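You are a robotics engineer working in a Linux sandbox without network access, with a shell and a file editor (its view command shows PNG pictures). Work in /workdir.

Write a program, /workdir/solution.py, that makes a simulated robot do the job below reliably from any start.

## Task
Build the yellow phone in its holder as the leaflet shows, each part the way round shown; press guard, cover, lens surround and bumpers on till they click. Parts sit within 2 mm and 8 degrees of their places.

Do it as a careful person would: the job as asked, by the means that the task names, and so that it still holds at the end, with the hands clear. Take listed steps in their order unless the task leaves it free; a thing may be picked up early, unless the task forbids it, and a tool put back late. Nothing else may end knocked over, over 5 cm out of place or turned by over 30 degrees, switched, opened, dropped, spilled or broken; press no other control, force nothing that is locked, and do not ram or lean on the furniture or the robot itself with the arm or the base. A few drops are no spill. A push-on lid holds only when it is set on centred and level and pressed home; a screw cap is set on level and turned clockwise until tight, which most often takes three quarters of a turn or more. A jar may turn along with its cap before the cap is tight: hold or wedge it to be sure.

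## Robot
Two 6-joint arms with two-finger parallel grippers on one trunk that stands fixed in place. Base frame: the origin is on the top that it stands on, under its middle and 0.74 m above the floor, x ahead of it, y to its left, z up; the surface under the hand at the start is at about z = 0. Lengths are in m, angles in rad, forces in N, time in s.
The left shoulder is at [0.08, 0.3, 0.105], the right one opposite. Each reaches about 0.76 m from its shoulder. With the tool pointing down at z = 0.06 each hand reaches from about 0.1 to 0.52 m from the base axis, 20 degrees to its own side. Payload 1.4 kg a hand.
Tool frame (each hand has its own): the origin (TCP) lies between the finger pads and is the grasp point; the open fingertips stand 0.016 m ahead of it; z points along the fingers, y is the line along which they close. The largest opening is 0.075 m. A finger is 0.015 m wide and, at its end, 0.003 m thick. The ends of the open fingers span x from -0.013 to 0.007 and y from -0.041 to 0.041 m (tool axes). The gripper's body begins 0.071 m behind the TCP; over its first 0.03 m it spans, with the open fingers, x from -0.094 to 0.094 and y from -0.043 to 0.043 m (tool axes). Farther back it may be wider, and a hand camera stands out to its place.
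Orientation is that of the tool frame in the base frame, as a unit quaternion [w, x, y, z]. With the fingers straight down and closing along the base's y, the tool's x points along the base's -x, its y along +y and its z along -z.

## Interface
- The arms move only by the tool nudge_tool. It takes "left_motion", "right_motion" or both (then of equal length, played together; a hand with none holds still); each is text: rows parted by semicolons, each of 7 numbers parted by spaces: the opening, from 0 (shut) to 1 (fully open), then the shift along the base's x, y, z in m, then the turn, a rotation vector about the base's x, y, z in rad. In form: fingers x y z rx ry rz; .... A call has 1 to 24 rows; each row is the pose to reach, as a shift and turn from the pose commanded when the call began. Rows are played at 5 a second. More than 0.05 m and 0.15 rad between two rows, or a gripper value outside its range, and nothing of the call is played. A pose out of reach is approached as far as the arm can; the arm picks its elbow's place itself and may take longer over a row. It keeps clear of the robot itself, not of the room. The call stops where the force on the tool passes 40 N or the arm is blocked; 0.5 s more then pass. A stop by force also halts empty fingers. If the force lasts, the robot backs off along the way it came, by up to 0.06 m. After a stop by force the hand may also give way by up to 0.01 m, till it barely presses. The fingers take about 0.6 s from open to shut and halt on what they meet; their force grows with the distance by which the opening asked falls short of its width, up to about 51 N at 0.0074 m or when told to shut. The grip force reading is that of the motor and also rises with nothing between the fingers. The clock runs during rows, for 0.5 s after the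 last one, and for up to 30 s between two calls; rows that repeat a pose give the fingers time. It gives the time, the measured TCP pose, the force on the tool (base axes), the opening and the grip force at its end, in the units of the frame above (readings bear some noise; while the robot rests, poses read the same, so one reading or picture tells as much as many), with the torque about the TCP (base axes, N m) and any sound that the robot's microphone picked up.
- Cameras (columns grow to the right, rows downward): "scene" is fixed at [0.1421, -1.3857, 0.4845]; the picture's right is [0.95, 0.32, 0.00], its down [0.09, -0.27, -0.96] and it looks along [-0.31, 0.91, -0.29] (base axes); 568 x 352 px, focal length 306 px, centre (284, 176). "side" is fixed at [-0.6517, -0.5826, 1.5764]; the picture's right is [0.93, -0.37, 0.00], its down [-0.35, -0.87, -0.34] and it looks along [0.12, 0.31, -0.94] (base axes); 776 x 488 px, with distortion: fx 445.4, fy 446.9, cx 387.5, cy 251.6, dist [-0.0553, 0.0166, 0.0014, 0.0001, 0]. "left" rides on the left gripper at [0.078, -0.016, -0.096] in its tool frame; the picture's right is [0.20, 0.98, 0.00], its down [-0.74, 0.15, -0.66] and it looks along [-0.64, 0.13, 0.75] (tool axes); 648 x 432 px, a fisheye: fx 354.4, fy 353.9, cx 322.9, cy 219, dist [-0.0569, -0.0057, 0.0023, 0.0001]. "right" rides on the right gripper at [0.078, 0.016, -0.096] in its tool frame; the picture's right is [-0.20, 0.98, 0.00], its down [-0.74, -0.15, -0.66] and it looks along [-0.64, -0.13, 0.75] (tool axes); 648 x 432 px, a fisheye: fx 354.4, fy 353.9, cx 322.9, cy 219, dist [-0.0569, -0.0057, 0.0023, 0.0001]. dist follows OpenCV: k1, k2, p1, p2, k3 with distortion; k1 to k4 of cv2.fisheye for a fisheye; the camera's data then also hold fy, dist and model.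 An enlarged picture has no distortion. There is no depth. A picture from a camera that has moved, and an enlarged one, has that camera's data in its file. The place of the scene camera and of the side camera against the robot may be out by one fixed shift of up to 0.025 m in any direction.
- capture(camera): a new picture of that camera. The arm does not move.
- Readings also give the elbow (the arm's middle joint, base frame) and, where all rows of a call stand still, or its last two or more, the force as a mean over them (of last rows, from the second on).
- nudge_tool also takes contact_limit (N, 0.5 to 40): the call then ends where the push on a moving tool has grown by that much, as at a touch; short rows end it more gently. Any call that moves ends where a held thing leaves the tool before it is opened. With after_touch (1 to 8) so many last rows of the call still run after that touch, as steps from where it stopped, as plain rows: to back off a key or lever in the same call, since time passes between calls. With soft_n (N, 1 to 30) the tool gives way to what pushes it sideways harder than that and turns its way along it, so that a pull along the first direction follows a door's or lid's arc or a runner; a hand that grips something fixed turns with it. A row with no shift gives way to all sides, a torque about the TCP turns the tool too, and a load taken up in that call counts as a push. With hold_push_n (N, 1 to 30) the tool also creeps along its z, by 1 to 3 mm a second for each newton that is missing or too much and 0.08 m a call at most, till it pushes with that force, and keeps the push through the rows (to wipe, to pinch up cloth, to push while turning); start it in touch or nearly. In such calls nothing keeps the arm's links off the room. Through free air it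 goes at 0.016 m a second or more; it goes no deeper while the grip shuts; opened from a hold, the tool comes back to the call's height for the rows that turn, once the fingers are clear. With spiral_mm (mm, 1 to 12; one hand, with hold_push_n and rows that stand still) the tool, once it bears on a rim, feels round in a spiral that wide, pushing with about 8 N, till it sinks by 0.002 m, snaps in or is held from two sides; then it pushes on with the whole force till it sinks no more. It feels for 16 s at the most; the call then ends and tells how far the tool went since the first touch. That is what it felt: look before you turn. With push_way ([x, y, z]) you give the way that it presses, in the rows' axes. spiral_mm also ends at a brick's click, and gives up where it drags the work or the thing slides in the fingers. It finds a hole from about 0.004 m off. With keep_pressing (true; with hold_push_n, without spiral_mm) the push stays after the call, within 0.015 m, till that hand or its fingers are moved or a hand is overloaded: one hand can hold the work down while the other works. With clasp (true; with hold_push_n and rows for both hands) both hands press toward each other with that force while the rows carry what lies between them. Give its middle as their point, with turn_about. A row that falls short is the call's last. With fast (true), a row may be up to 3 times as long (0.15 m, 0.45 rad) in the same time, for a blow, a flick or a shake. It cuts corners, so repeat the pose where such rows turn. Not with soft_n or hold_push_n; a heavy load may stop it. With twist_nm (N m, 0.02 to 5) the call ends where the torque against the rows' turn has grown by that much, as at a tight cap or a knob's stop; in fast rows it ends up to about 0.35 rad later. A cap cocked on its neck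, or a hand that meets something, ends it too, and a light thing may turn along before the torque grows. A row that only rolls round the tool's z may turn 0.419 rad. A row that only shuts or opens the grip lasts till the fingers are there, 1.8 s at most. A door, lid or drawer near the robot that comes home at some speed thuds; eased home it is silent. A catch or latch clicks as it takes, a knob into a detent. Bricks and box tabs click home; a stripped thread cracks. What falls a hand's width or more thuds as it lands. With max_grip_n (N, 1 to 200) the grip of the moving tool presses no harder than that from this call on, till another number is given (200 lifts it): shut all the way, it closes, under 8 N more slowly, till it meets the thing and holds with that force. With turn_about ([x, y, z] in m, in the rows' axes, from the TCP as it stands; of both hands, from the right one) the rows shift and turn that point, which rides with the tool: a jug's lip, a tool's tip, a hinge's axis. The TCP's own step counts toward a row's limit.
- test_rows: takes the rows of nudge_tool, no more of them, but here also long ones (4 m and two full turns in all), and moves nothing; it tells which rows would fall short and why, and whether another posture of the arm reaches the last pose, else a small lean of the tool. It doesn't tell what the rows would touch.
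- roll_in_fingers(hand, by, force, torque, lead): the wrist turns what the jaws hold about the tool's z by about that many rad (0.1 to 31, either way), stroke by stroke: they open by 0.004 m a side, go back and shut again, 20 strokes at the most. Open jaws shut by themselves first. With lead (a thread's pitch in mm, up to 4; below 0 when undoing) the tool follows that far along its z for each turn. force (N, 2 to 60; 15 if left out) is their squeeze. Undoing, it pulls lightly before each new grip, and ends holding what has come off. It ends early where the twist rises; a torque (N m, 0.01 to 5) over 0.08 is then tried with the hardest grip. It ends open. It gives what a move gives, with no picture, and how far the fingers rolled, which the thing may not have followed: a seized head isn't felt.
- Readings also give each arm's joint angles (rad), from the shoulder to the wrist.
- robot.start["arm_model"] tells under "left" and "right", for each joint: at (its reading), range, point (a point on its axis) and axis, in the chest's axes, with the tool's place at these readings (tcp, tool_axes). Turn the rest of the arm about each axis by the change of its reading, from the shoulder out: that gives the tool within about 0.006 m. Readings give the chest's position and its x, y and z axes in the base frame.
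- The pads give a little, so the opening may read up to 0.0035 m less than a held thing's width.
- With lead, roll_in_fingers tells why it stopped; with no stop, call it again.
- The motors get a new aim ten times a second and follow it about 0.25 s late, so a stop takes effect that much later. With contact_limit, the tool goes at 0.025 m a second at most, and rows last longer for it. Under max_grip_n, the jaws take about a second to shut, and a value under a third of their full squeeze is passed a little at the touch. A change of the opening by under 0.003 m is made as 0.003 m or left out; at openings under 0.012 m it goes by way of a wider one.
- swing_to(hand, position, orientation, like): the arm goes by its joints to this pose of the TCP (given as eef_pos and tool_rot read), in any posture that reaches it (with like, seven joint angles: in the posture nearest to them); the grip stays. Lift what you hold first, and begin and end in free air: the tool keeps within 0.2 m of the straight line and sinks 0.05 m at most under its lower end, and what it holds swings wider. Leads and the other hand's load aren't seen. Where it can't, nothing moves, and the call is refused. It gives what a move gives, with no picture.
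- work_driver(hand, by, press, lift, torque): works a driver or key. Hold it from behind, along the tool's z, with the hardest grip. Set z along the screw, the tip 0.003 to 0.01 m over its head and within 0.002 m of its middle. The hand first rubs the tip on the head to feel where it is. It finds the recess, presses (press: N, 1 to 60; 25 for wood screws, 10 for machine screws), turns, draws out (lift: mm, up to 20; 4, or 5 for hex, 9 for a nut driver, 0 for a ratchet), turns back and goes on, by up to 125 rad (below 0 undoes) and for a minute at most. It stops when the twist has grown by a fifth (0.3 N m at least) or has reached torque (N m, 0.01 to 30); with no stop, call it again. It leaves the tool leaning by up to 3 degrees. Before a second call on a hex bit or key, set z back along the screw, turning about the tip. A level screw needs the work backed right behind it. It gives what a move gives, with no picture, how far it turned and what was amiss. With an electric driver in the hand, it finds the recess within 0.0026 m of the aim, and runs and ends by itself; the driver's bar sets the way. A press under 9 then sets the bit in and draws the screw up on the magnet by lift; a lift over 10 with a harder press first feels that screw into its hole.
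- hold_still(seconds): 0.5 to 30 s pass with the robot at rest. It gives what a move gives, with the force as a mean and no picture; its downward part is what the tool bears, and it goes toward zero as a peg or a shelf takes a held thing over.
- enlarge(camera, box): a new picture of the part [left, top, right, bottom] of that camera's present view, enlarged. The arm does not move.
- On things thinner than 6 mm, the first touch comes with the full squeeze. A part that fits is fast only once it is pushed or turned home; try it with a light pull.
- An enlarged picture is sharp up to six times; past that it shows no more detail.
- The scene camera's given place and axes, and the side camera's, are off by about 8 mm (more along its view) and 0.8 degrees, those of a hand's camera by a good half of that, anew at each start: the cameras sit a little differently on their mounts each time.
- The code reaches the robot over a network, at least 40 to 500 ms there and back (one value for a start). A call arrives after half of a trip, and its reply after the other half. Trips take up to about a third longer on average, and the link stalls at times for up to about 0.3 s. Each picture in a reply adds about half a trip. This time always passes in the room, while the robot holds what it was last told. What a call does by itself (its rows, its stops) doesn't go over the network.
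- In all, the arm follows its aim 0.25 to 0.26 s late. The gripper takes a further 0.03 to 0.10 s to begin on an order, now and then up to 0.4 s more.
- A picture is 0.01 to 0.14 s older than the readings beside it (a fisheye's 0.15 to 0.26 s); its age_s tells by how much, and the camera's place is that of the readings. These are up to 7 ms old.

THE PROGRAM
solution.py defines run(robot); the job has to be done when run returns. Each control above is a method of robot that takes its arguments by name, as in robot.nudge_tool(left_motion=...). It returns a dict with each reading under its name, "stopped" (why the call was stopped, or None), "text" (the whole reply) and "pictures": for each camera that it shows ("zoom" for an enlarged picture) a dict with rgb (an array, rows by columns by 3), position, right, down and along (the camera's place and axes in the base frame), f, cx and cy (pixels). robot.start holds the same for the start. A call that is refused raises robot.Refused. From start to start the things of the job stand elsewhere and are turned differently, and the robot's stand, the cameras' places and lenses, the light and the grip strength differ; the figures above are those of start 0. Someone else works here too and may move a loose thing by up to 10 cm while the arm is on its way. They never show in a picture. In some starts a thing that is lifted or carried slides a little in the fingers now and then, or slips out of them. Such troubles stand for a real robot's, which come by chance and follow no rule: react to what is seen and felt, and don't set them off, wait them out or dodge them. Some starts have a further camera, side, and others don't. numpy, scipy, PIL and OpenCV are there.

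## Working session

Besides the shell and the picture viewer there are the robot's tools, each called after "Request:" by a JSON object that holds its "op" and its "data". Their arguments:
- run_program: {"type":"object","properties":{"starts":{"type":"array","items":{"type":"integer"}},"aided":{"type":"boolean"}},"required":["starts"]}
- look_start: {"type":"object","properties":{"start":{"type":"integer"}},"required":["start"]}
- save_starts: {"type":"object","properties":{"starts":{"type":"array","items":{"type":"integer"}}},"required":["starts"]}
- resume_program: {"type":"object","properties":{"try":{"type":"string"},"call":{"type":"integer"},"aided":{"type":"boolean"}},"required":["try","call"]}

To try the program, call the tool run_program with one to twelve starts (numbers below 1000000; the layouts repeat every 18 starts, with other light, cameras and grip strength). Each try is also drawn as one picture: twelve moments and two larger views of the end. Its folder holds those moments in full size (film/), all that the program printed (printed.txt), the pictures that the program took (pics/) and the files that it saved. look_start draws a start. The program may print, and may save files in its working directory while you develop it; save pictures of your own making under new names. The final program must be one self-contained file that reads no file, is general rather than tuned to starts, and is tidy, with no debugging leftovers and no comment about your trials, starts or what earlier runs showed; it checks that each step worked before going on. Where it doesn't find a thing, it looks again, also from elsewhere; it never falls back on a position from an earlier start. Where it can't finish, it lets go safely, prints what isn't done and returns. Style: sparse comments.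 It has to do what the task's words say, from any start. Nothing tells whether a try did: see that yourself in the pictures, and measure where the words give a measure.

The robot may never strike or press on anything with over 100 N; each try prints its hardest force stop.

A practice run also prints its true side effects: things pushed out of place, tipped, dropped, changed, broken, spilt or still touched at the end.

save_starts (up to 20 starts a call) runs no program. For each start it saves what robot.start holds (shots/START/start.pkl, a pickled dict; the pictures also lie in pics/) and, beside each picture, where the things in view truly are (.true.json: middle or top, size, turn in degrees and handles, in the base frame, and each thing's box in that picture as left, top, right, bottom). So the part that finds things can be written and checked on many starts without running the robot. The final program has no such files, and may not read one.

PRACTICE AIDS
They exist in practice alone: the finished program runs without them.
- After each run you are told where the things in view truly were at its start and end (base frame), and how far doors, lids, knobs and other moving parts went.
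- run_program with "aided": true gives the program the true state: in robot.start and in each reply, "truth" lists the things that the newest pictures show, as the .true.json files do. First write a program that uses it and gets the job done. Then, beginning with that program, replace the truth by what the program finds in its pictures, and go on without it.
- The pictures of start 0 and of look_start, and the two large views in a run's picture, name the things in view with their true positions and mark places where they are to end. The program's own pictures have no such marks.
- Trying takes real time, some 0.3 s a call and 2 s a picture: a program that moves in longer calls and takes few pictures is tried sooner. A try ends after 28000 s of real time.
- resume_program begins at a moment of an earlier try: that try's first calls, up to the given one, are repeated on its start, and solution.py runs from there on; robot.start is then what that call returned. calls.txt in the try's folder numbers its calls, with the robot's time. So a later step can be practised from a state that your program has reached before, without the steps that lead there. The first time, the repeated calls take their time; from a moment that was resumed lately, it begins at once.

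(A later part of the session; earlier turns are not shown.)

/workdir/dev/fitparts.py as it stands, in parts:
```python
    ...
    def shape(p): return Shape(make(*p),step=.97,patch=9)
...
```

View /workdir/pics/a.jpg

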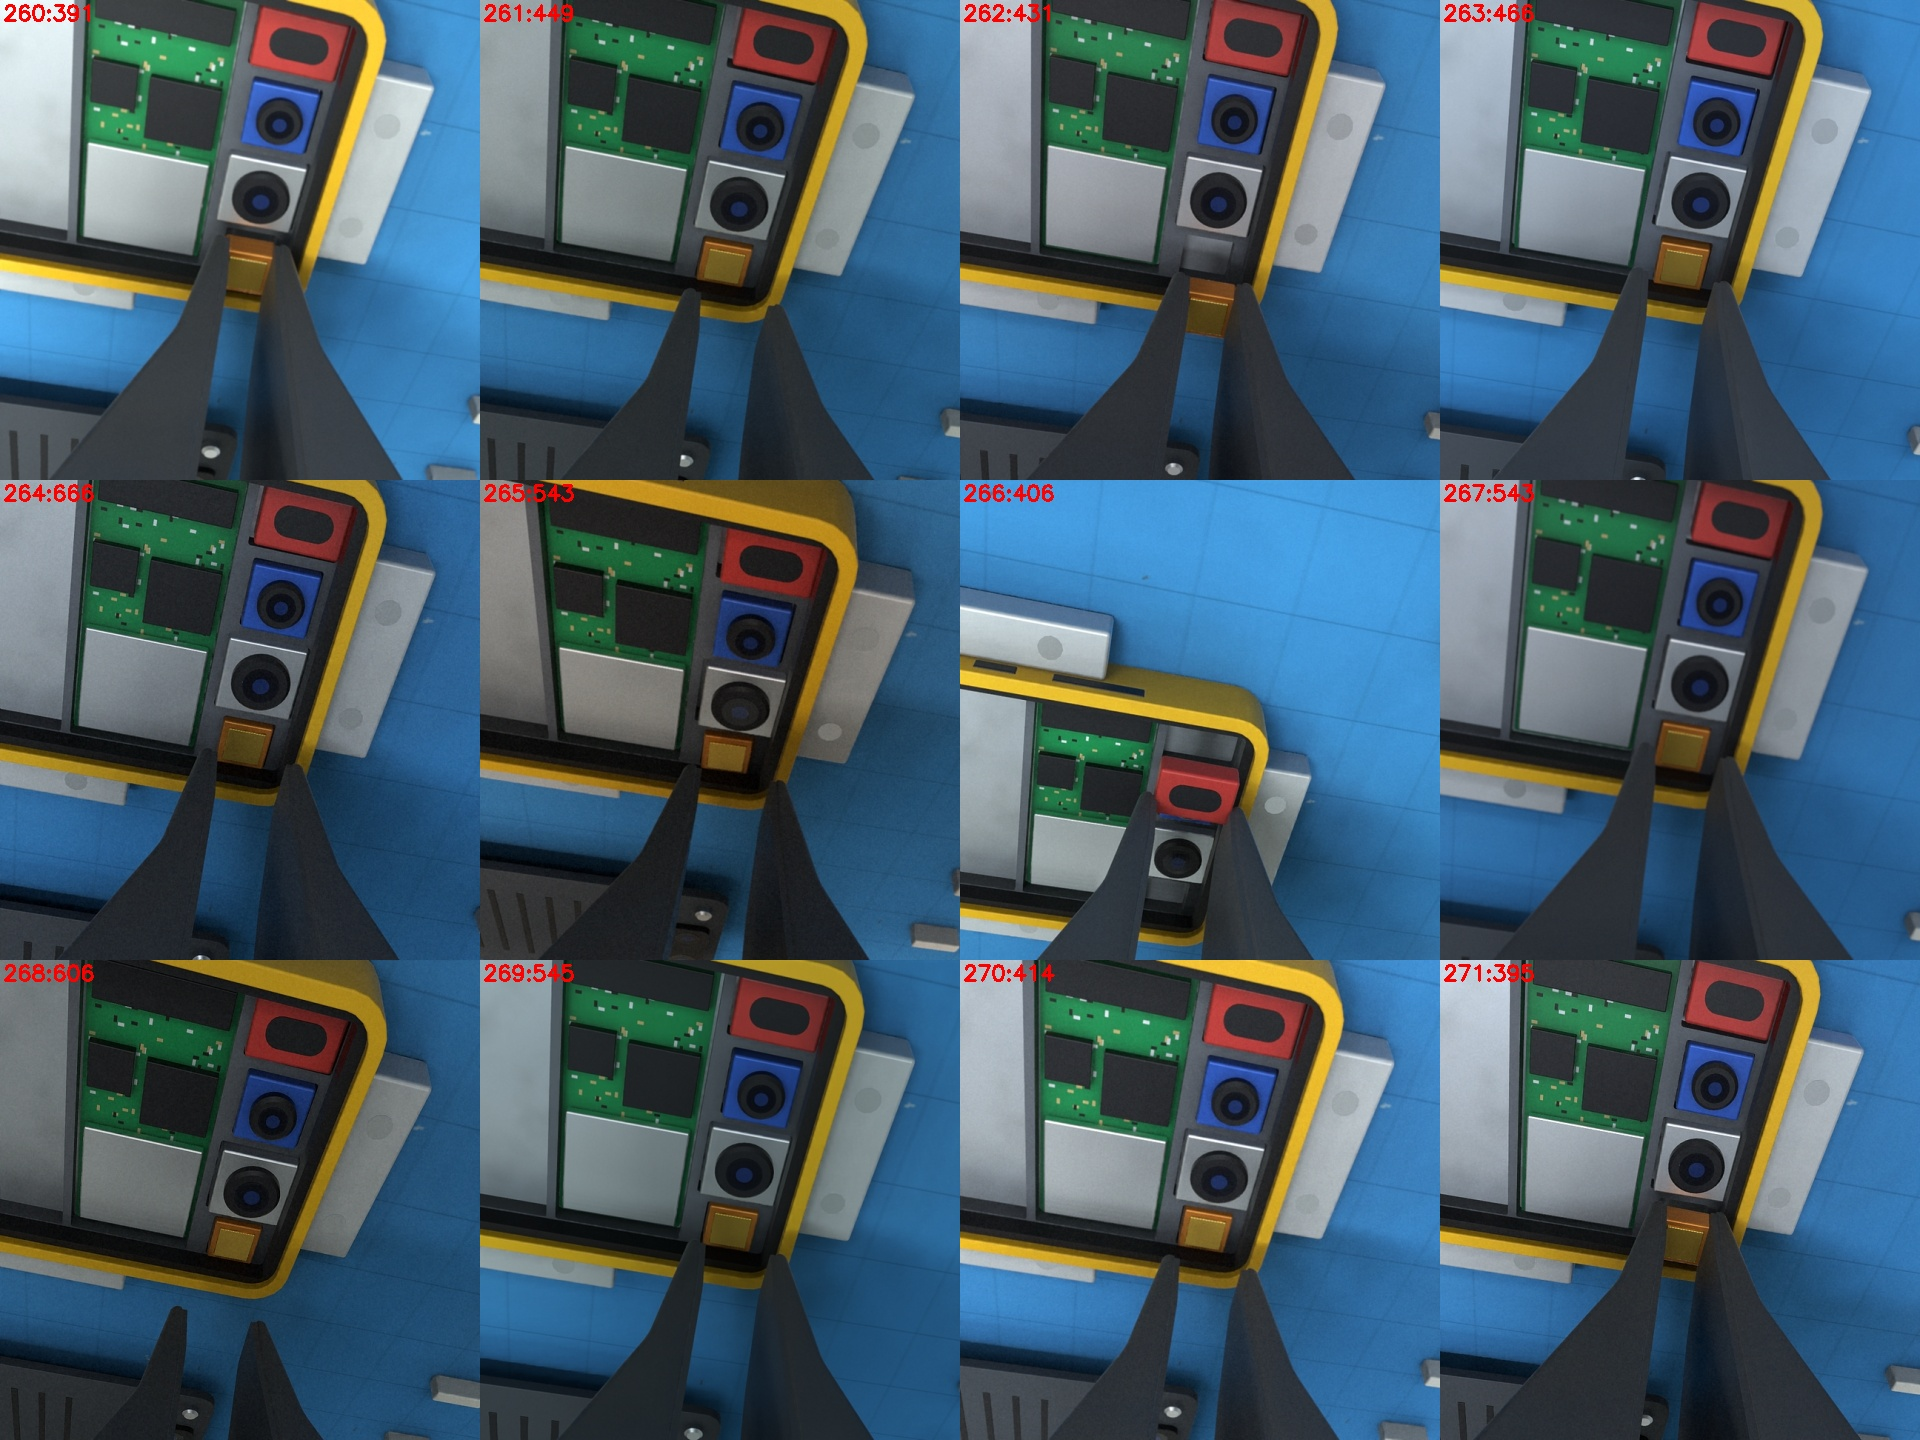

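View /workdir/pics/c.jpg

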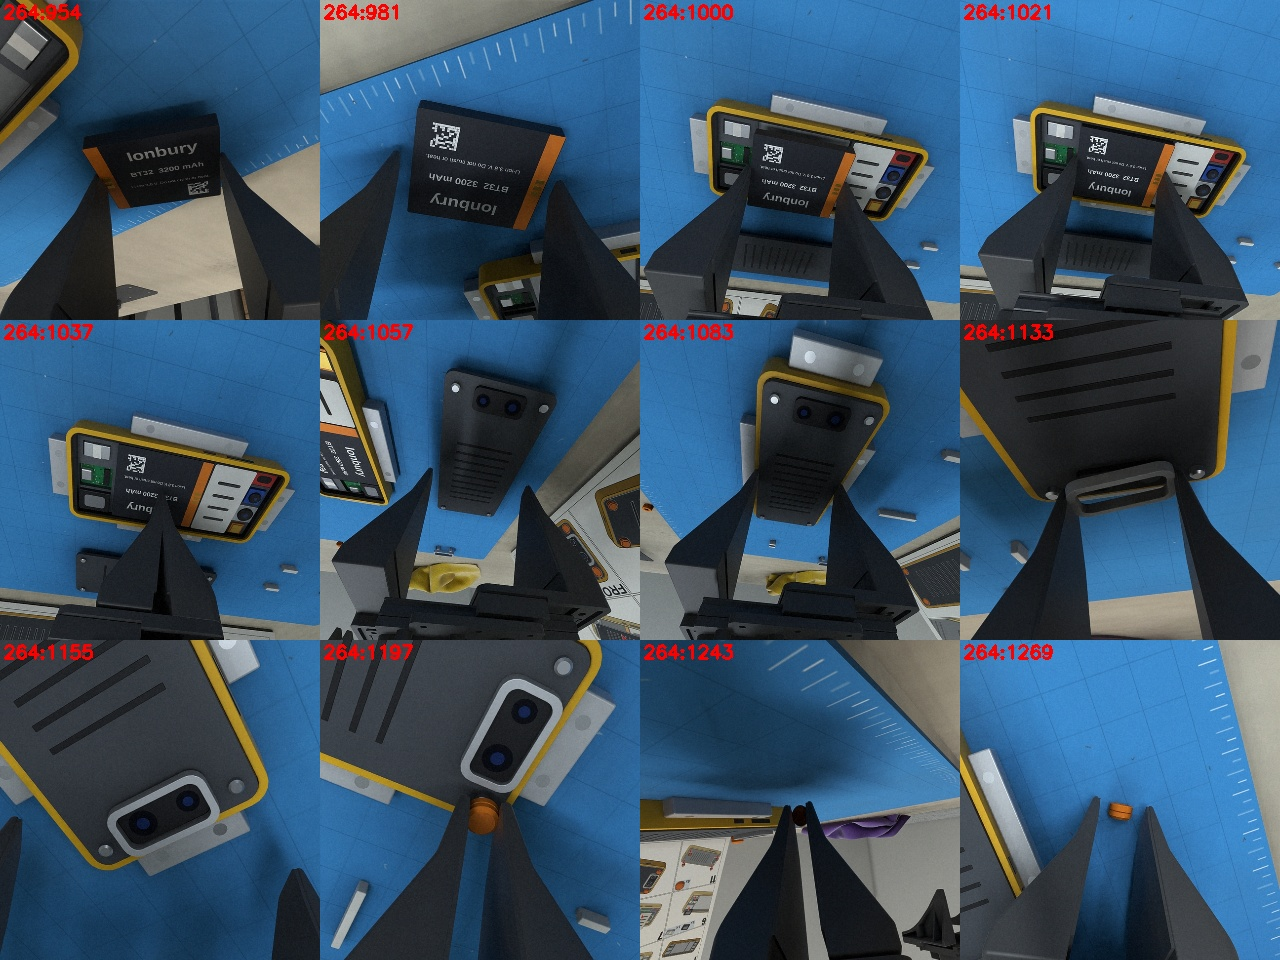

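```bash
cd /workdir && awk '{$1="";$2="";$3="";print}' runs/057_start265/calls.txt | sort | uniq -c; cat runs/057_start265/printed.txt; echo ---; grep -n "#" solution.py | cut -c1-170; echo ---; grep -n "^import\|^from" solution.py; grep -n -i "start [0-9]\|trial\|earlier run\|pickle\|imread\|imwrite\|np.load\|np.save" solution.py; python3 - <<'E'
import cv2,numpy as np
t=[]
for s in range(260,272):
    im=cv2.imread(f'/workdir/runs/057_start{s}/film.png')
    if s==260: print(im.shape)
    h,w=im.shape[:2]
    import glob
    f=sorted(glob.glob(f'/workdir/runs/057_start{s}/film/*.png'))[-1]
    x=cv2.imread(f); x=cv2.resize(x,(480,int(480*x.shape[0]/x.shape[1])),interpolation=cv2.INTER_AREA); cv2.putText(x,str(s),(3,20),0,.7,(0,0,255),2); t.append(x)
H=min(x.shape[0] for x in t)
cv2.imwrite('/workdir/pics/a.jpg',np.vstack([np.hstack([x[:H] for x in t[i:i+4]]) for i in range(0,12,4)]))
E
```

```text
     10    capture
    273    enlarge
   1090    nudge_tool
bumper: the bumper is not as it was
bumper: the bumper is not as it was
---
388:# A finger's sections: height above its end, front, back and thickness.
390:# The hand's profile farther up, from the fingers' backs round to the camera: x, height, reach beside the opening.
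557:    # Joint offsets, sag of the three pitch joints, the camera's turn on its mount, the base's shift.
584:        # The joints give the orientation more finely than the rounded quaternion.
968:# These look the same either way up.
970:# In the leaflet's order.
1137:# Per colour: log brightness against the mat's, log red / green, log blue / green; then their spreads.
1218:        # Metal may glint, the table does not.
1240:        # Metal that does not face up mirrors whatever is near.
1320:            part.worth -= 0.6 * abs(part.worth)  # Nothing is known there that it could lean on.
1322:            part.worth = part.support = 0  # Only a drawing in the leaflet.
1397:        # Squared, a slope from dark to light counts the same as one from light to dark.
1603:    # The very end of a pad holds poorly.
1628:            # As a last resort the fingers may bear on what is beside the part.
1812:    # The surround is a ring: a fingertip goes aslant across each of its long sides.
1825:    # A leaning fingertip touches with its lowest corner, which is to come down near the middle.
1837:PATIENCE = 1800  # Seconds for one part.
1964:            # It may have been taken for another part.
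2054:        # Rubber is met gently, lest it shoot out of the fingers.
2065:        # The pads have centred the part and squared it to themselves.
2225:        # If the hand has flown up, an overload made the robot take its measured pose for the commanded one.
2247:            # Only when upside down do these lie low without a click.
2315:                    # Askew in its place it is hard to make out, but a finger will tell whether it is there.
---
6:from functools import lru_cache, partial
7:from itertools import islice, product
9:import cv2
10:import numpy as np
11:from scipy.optimize import least_squares
12:from scipy.spatial import ConvexHull
13:from scipy.spatial.transform import Rotation
(1000, 1280, 3)
```

View /workdir/runs/057_start265/film.png

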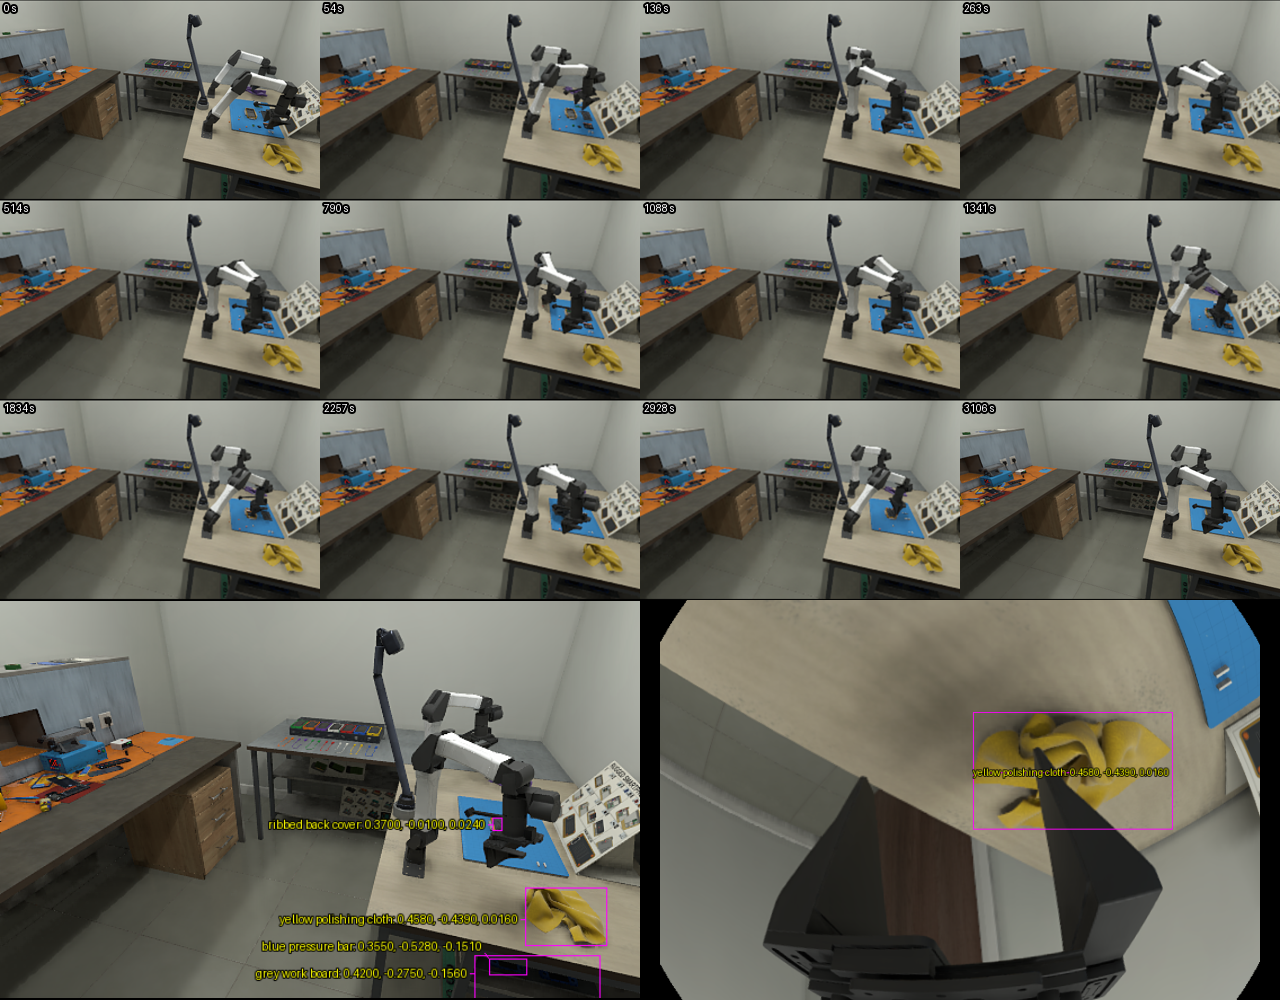

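View /workdir/pics/a.jpg

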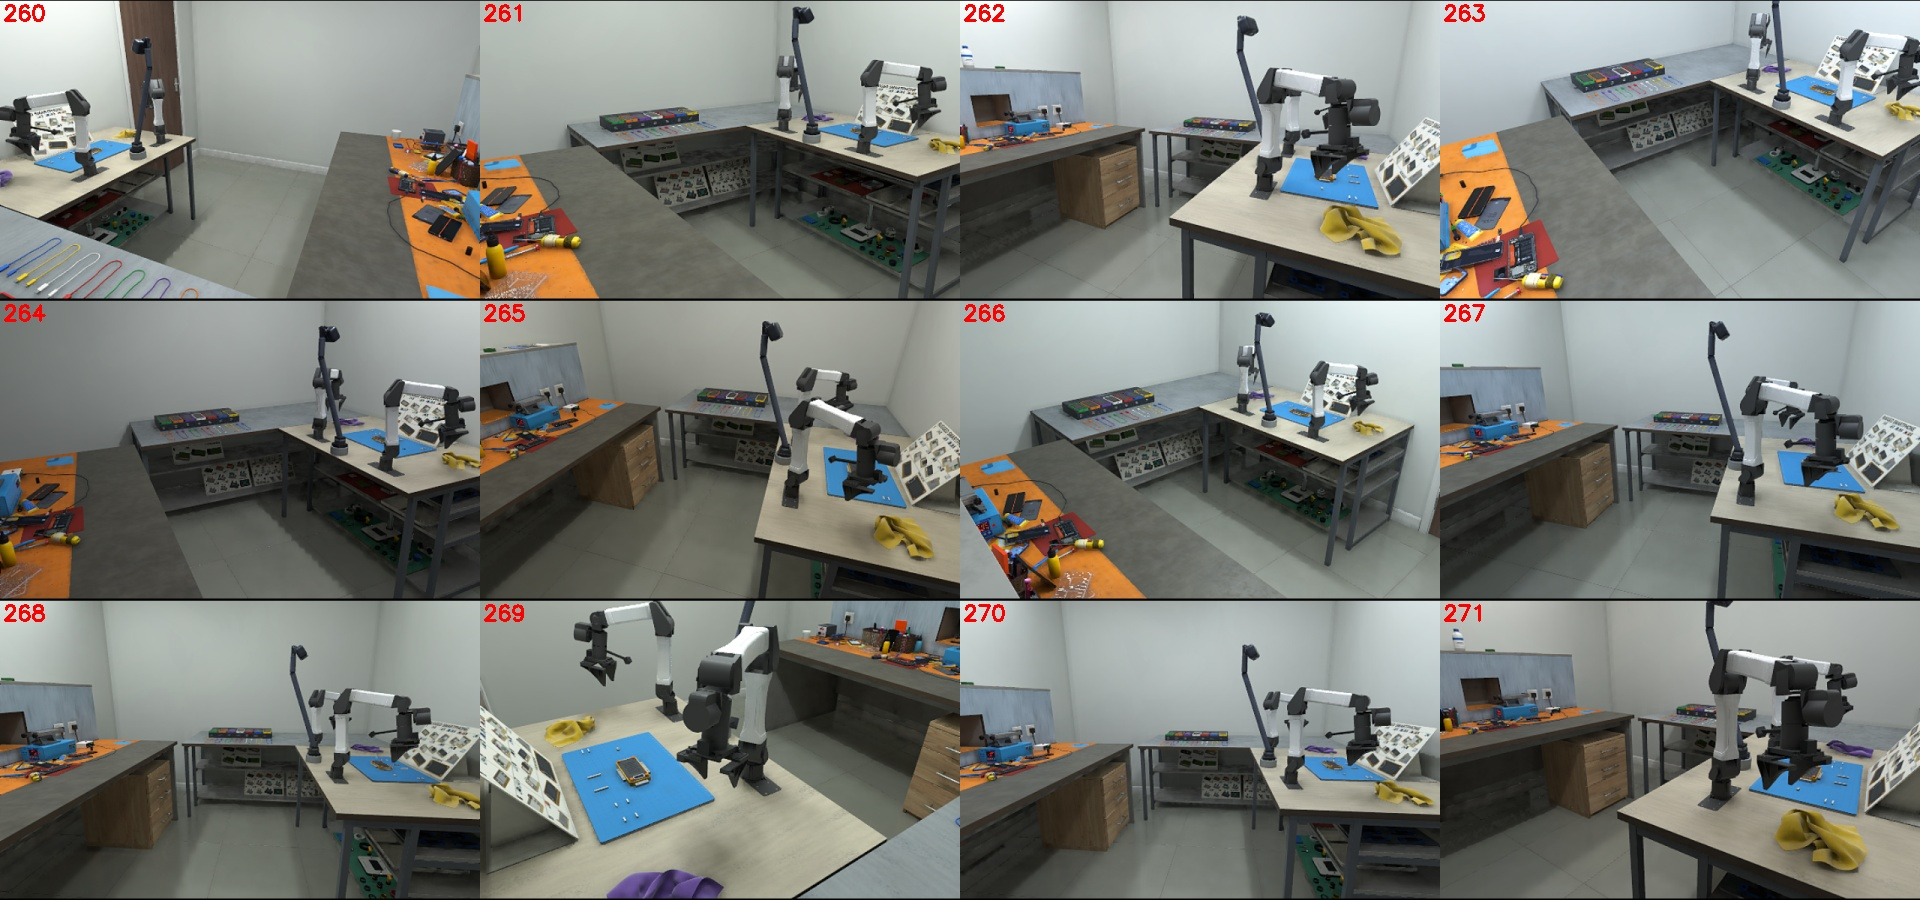

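```bash
cd /workdir && python3 - <<'E'
import glob,cv2,numpy as np,os
def num(f): return int(os.path.basename(f).split('_')[0])
def zooms(s): return sorted(glob.glob(f'runs/057_start{s}/pics/*_zoom.png'),key=num)
def feats(f):
    h=cv2.cvtColor(cv2.resize(cv2.imread(f),(300,300)),cv2.COLOR_BGR2HSV)
    yel=((h[...,0]>17)&(h[...,0]<32)&(h[...,1]>150)).mean()
    red=(((h[...,0]<4)|(h[...,0]>172))&(h[...,1]>140)&(h[...,2]>70)).mean()
    grn=((h[...,0]>55)&(h[...,0]<88)&(h[...,1]>110)).mean()
    return yel,red,grn
def tile(s,f):
    im=cv2.resize(cv2.imread(f),(300,300),interpolation=cv2.INTER_AREA); cv2.putText(im,f'{s}:{num(f)}',(3,18),0,.6,(0,0,255),2); return im
rows=[]
for s,(a,b) in ((261,(-62,-24)),(264,(-100,-50)),(269,(-55,-22))):
    fs=[f for f in zooms(s)[a:b] if feats(f)[0]>0.02]
    rows.append(np.hstack([tile(s,fs[int(i)]) for i in np.linspace(0,len(fs)-1,6)]))
for s,(a,b) in ((262,(440,800)),(271,(400,740))):
    fs=[f for f in zooms(s) if a<num(f)<b and feats(f)[0]>0.02 and feats(f)[1]>0.0005]
    rows.append(np.hstack([tile(s,fs[int(i)]) for i in np.linspace(0,len(fs)-1,6)]))
cv2.imwrite('pics/c.jpg',np.vstack(rows))
E
cmp solution.py runs/057_start271/solution.py && echo "solution.py is the tested file"
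```

```text
solution.py is the tested file
```

View /workdir/pics/c.jpg

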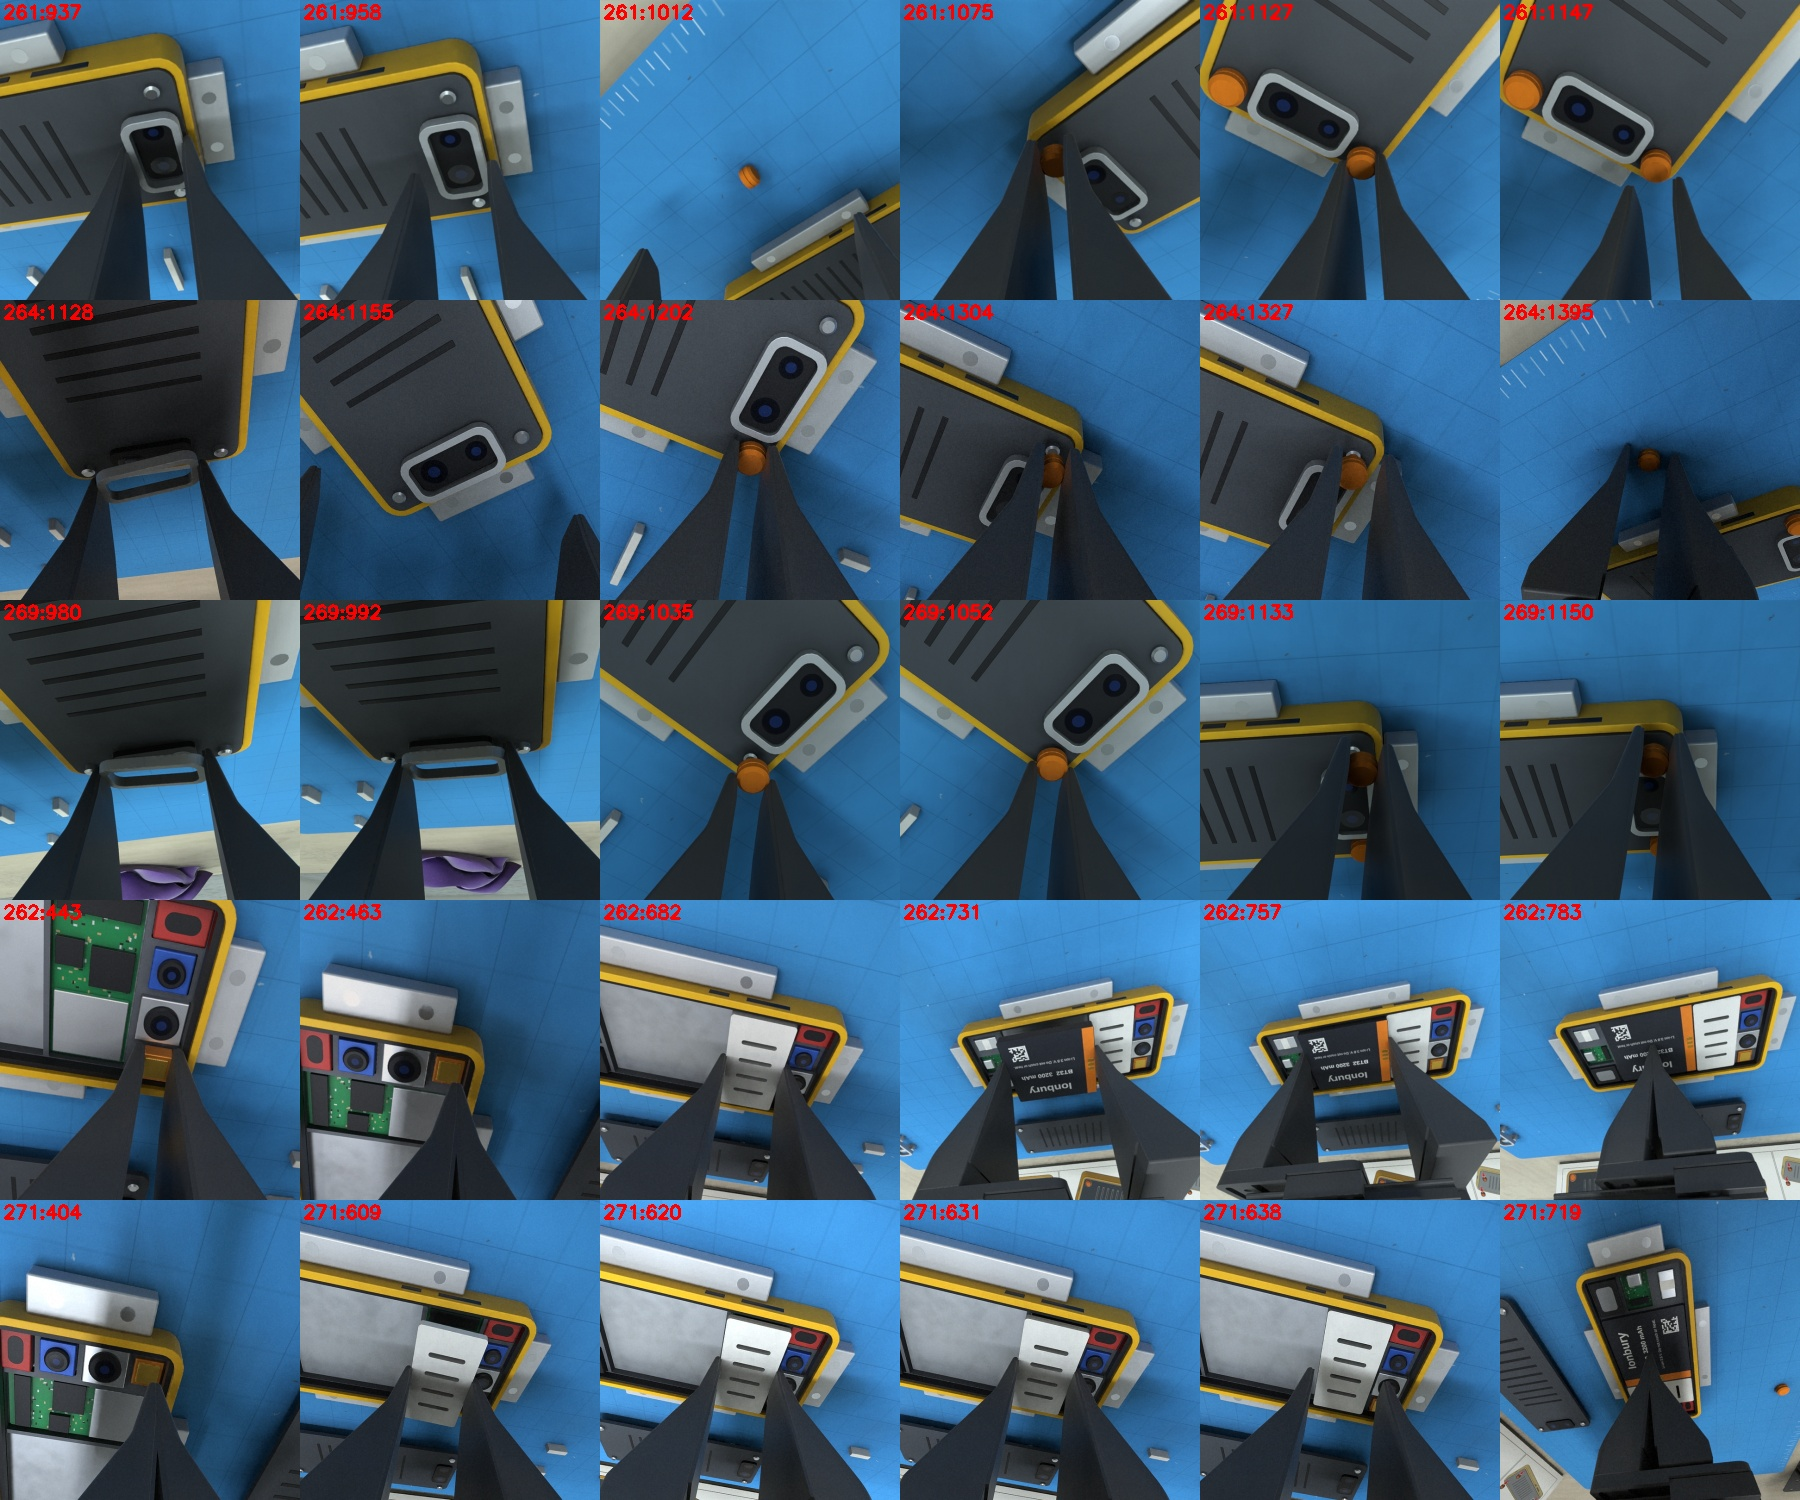

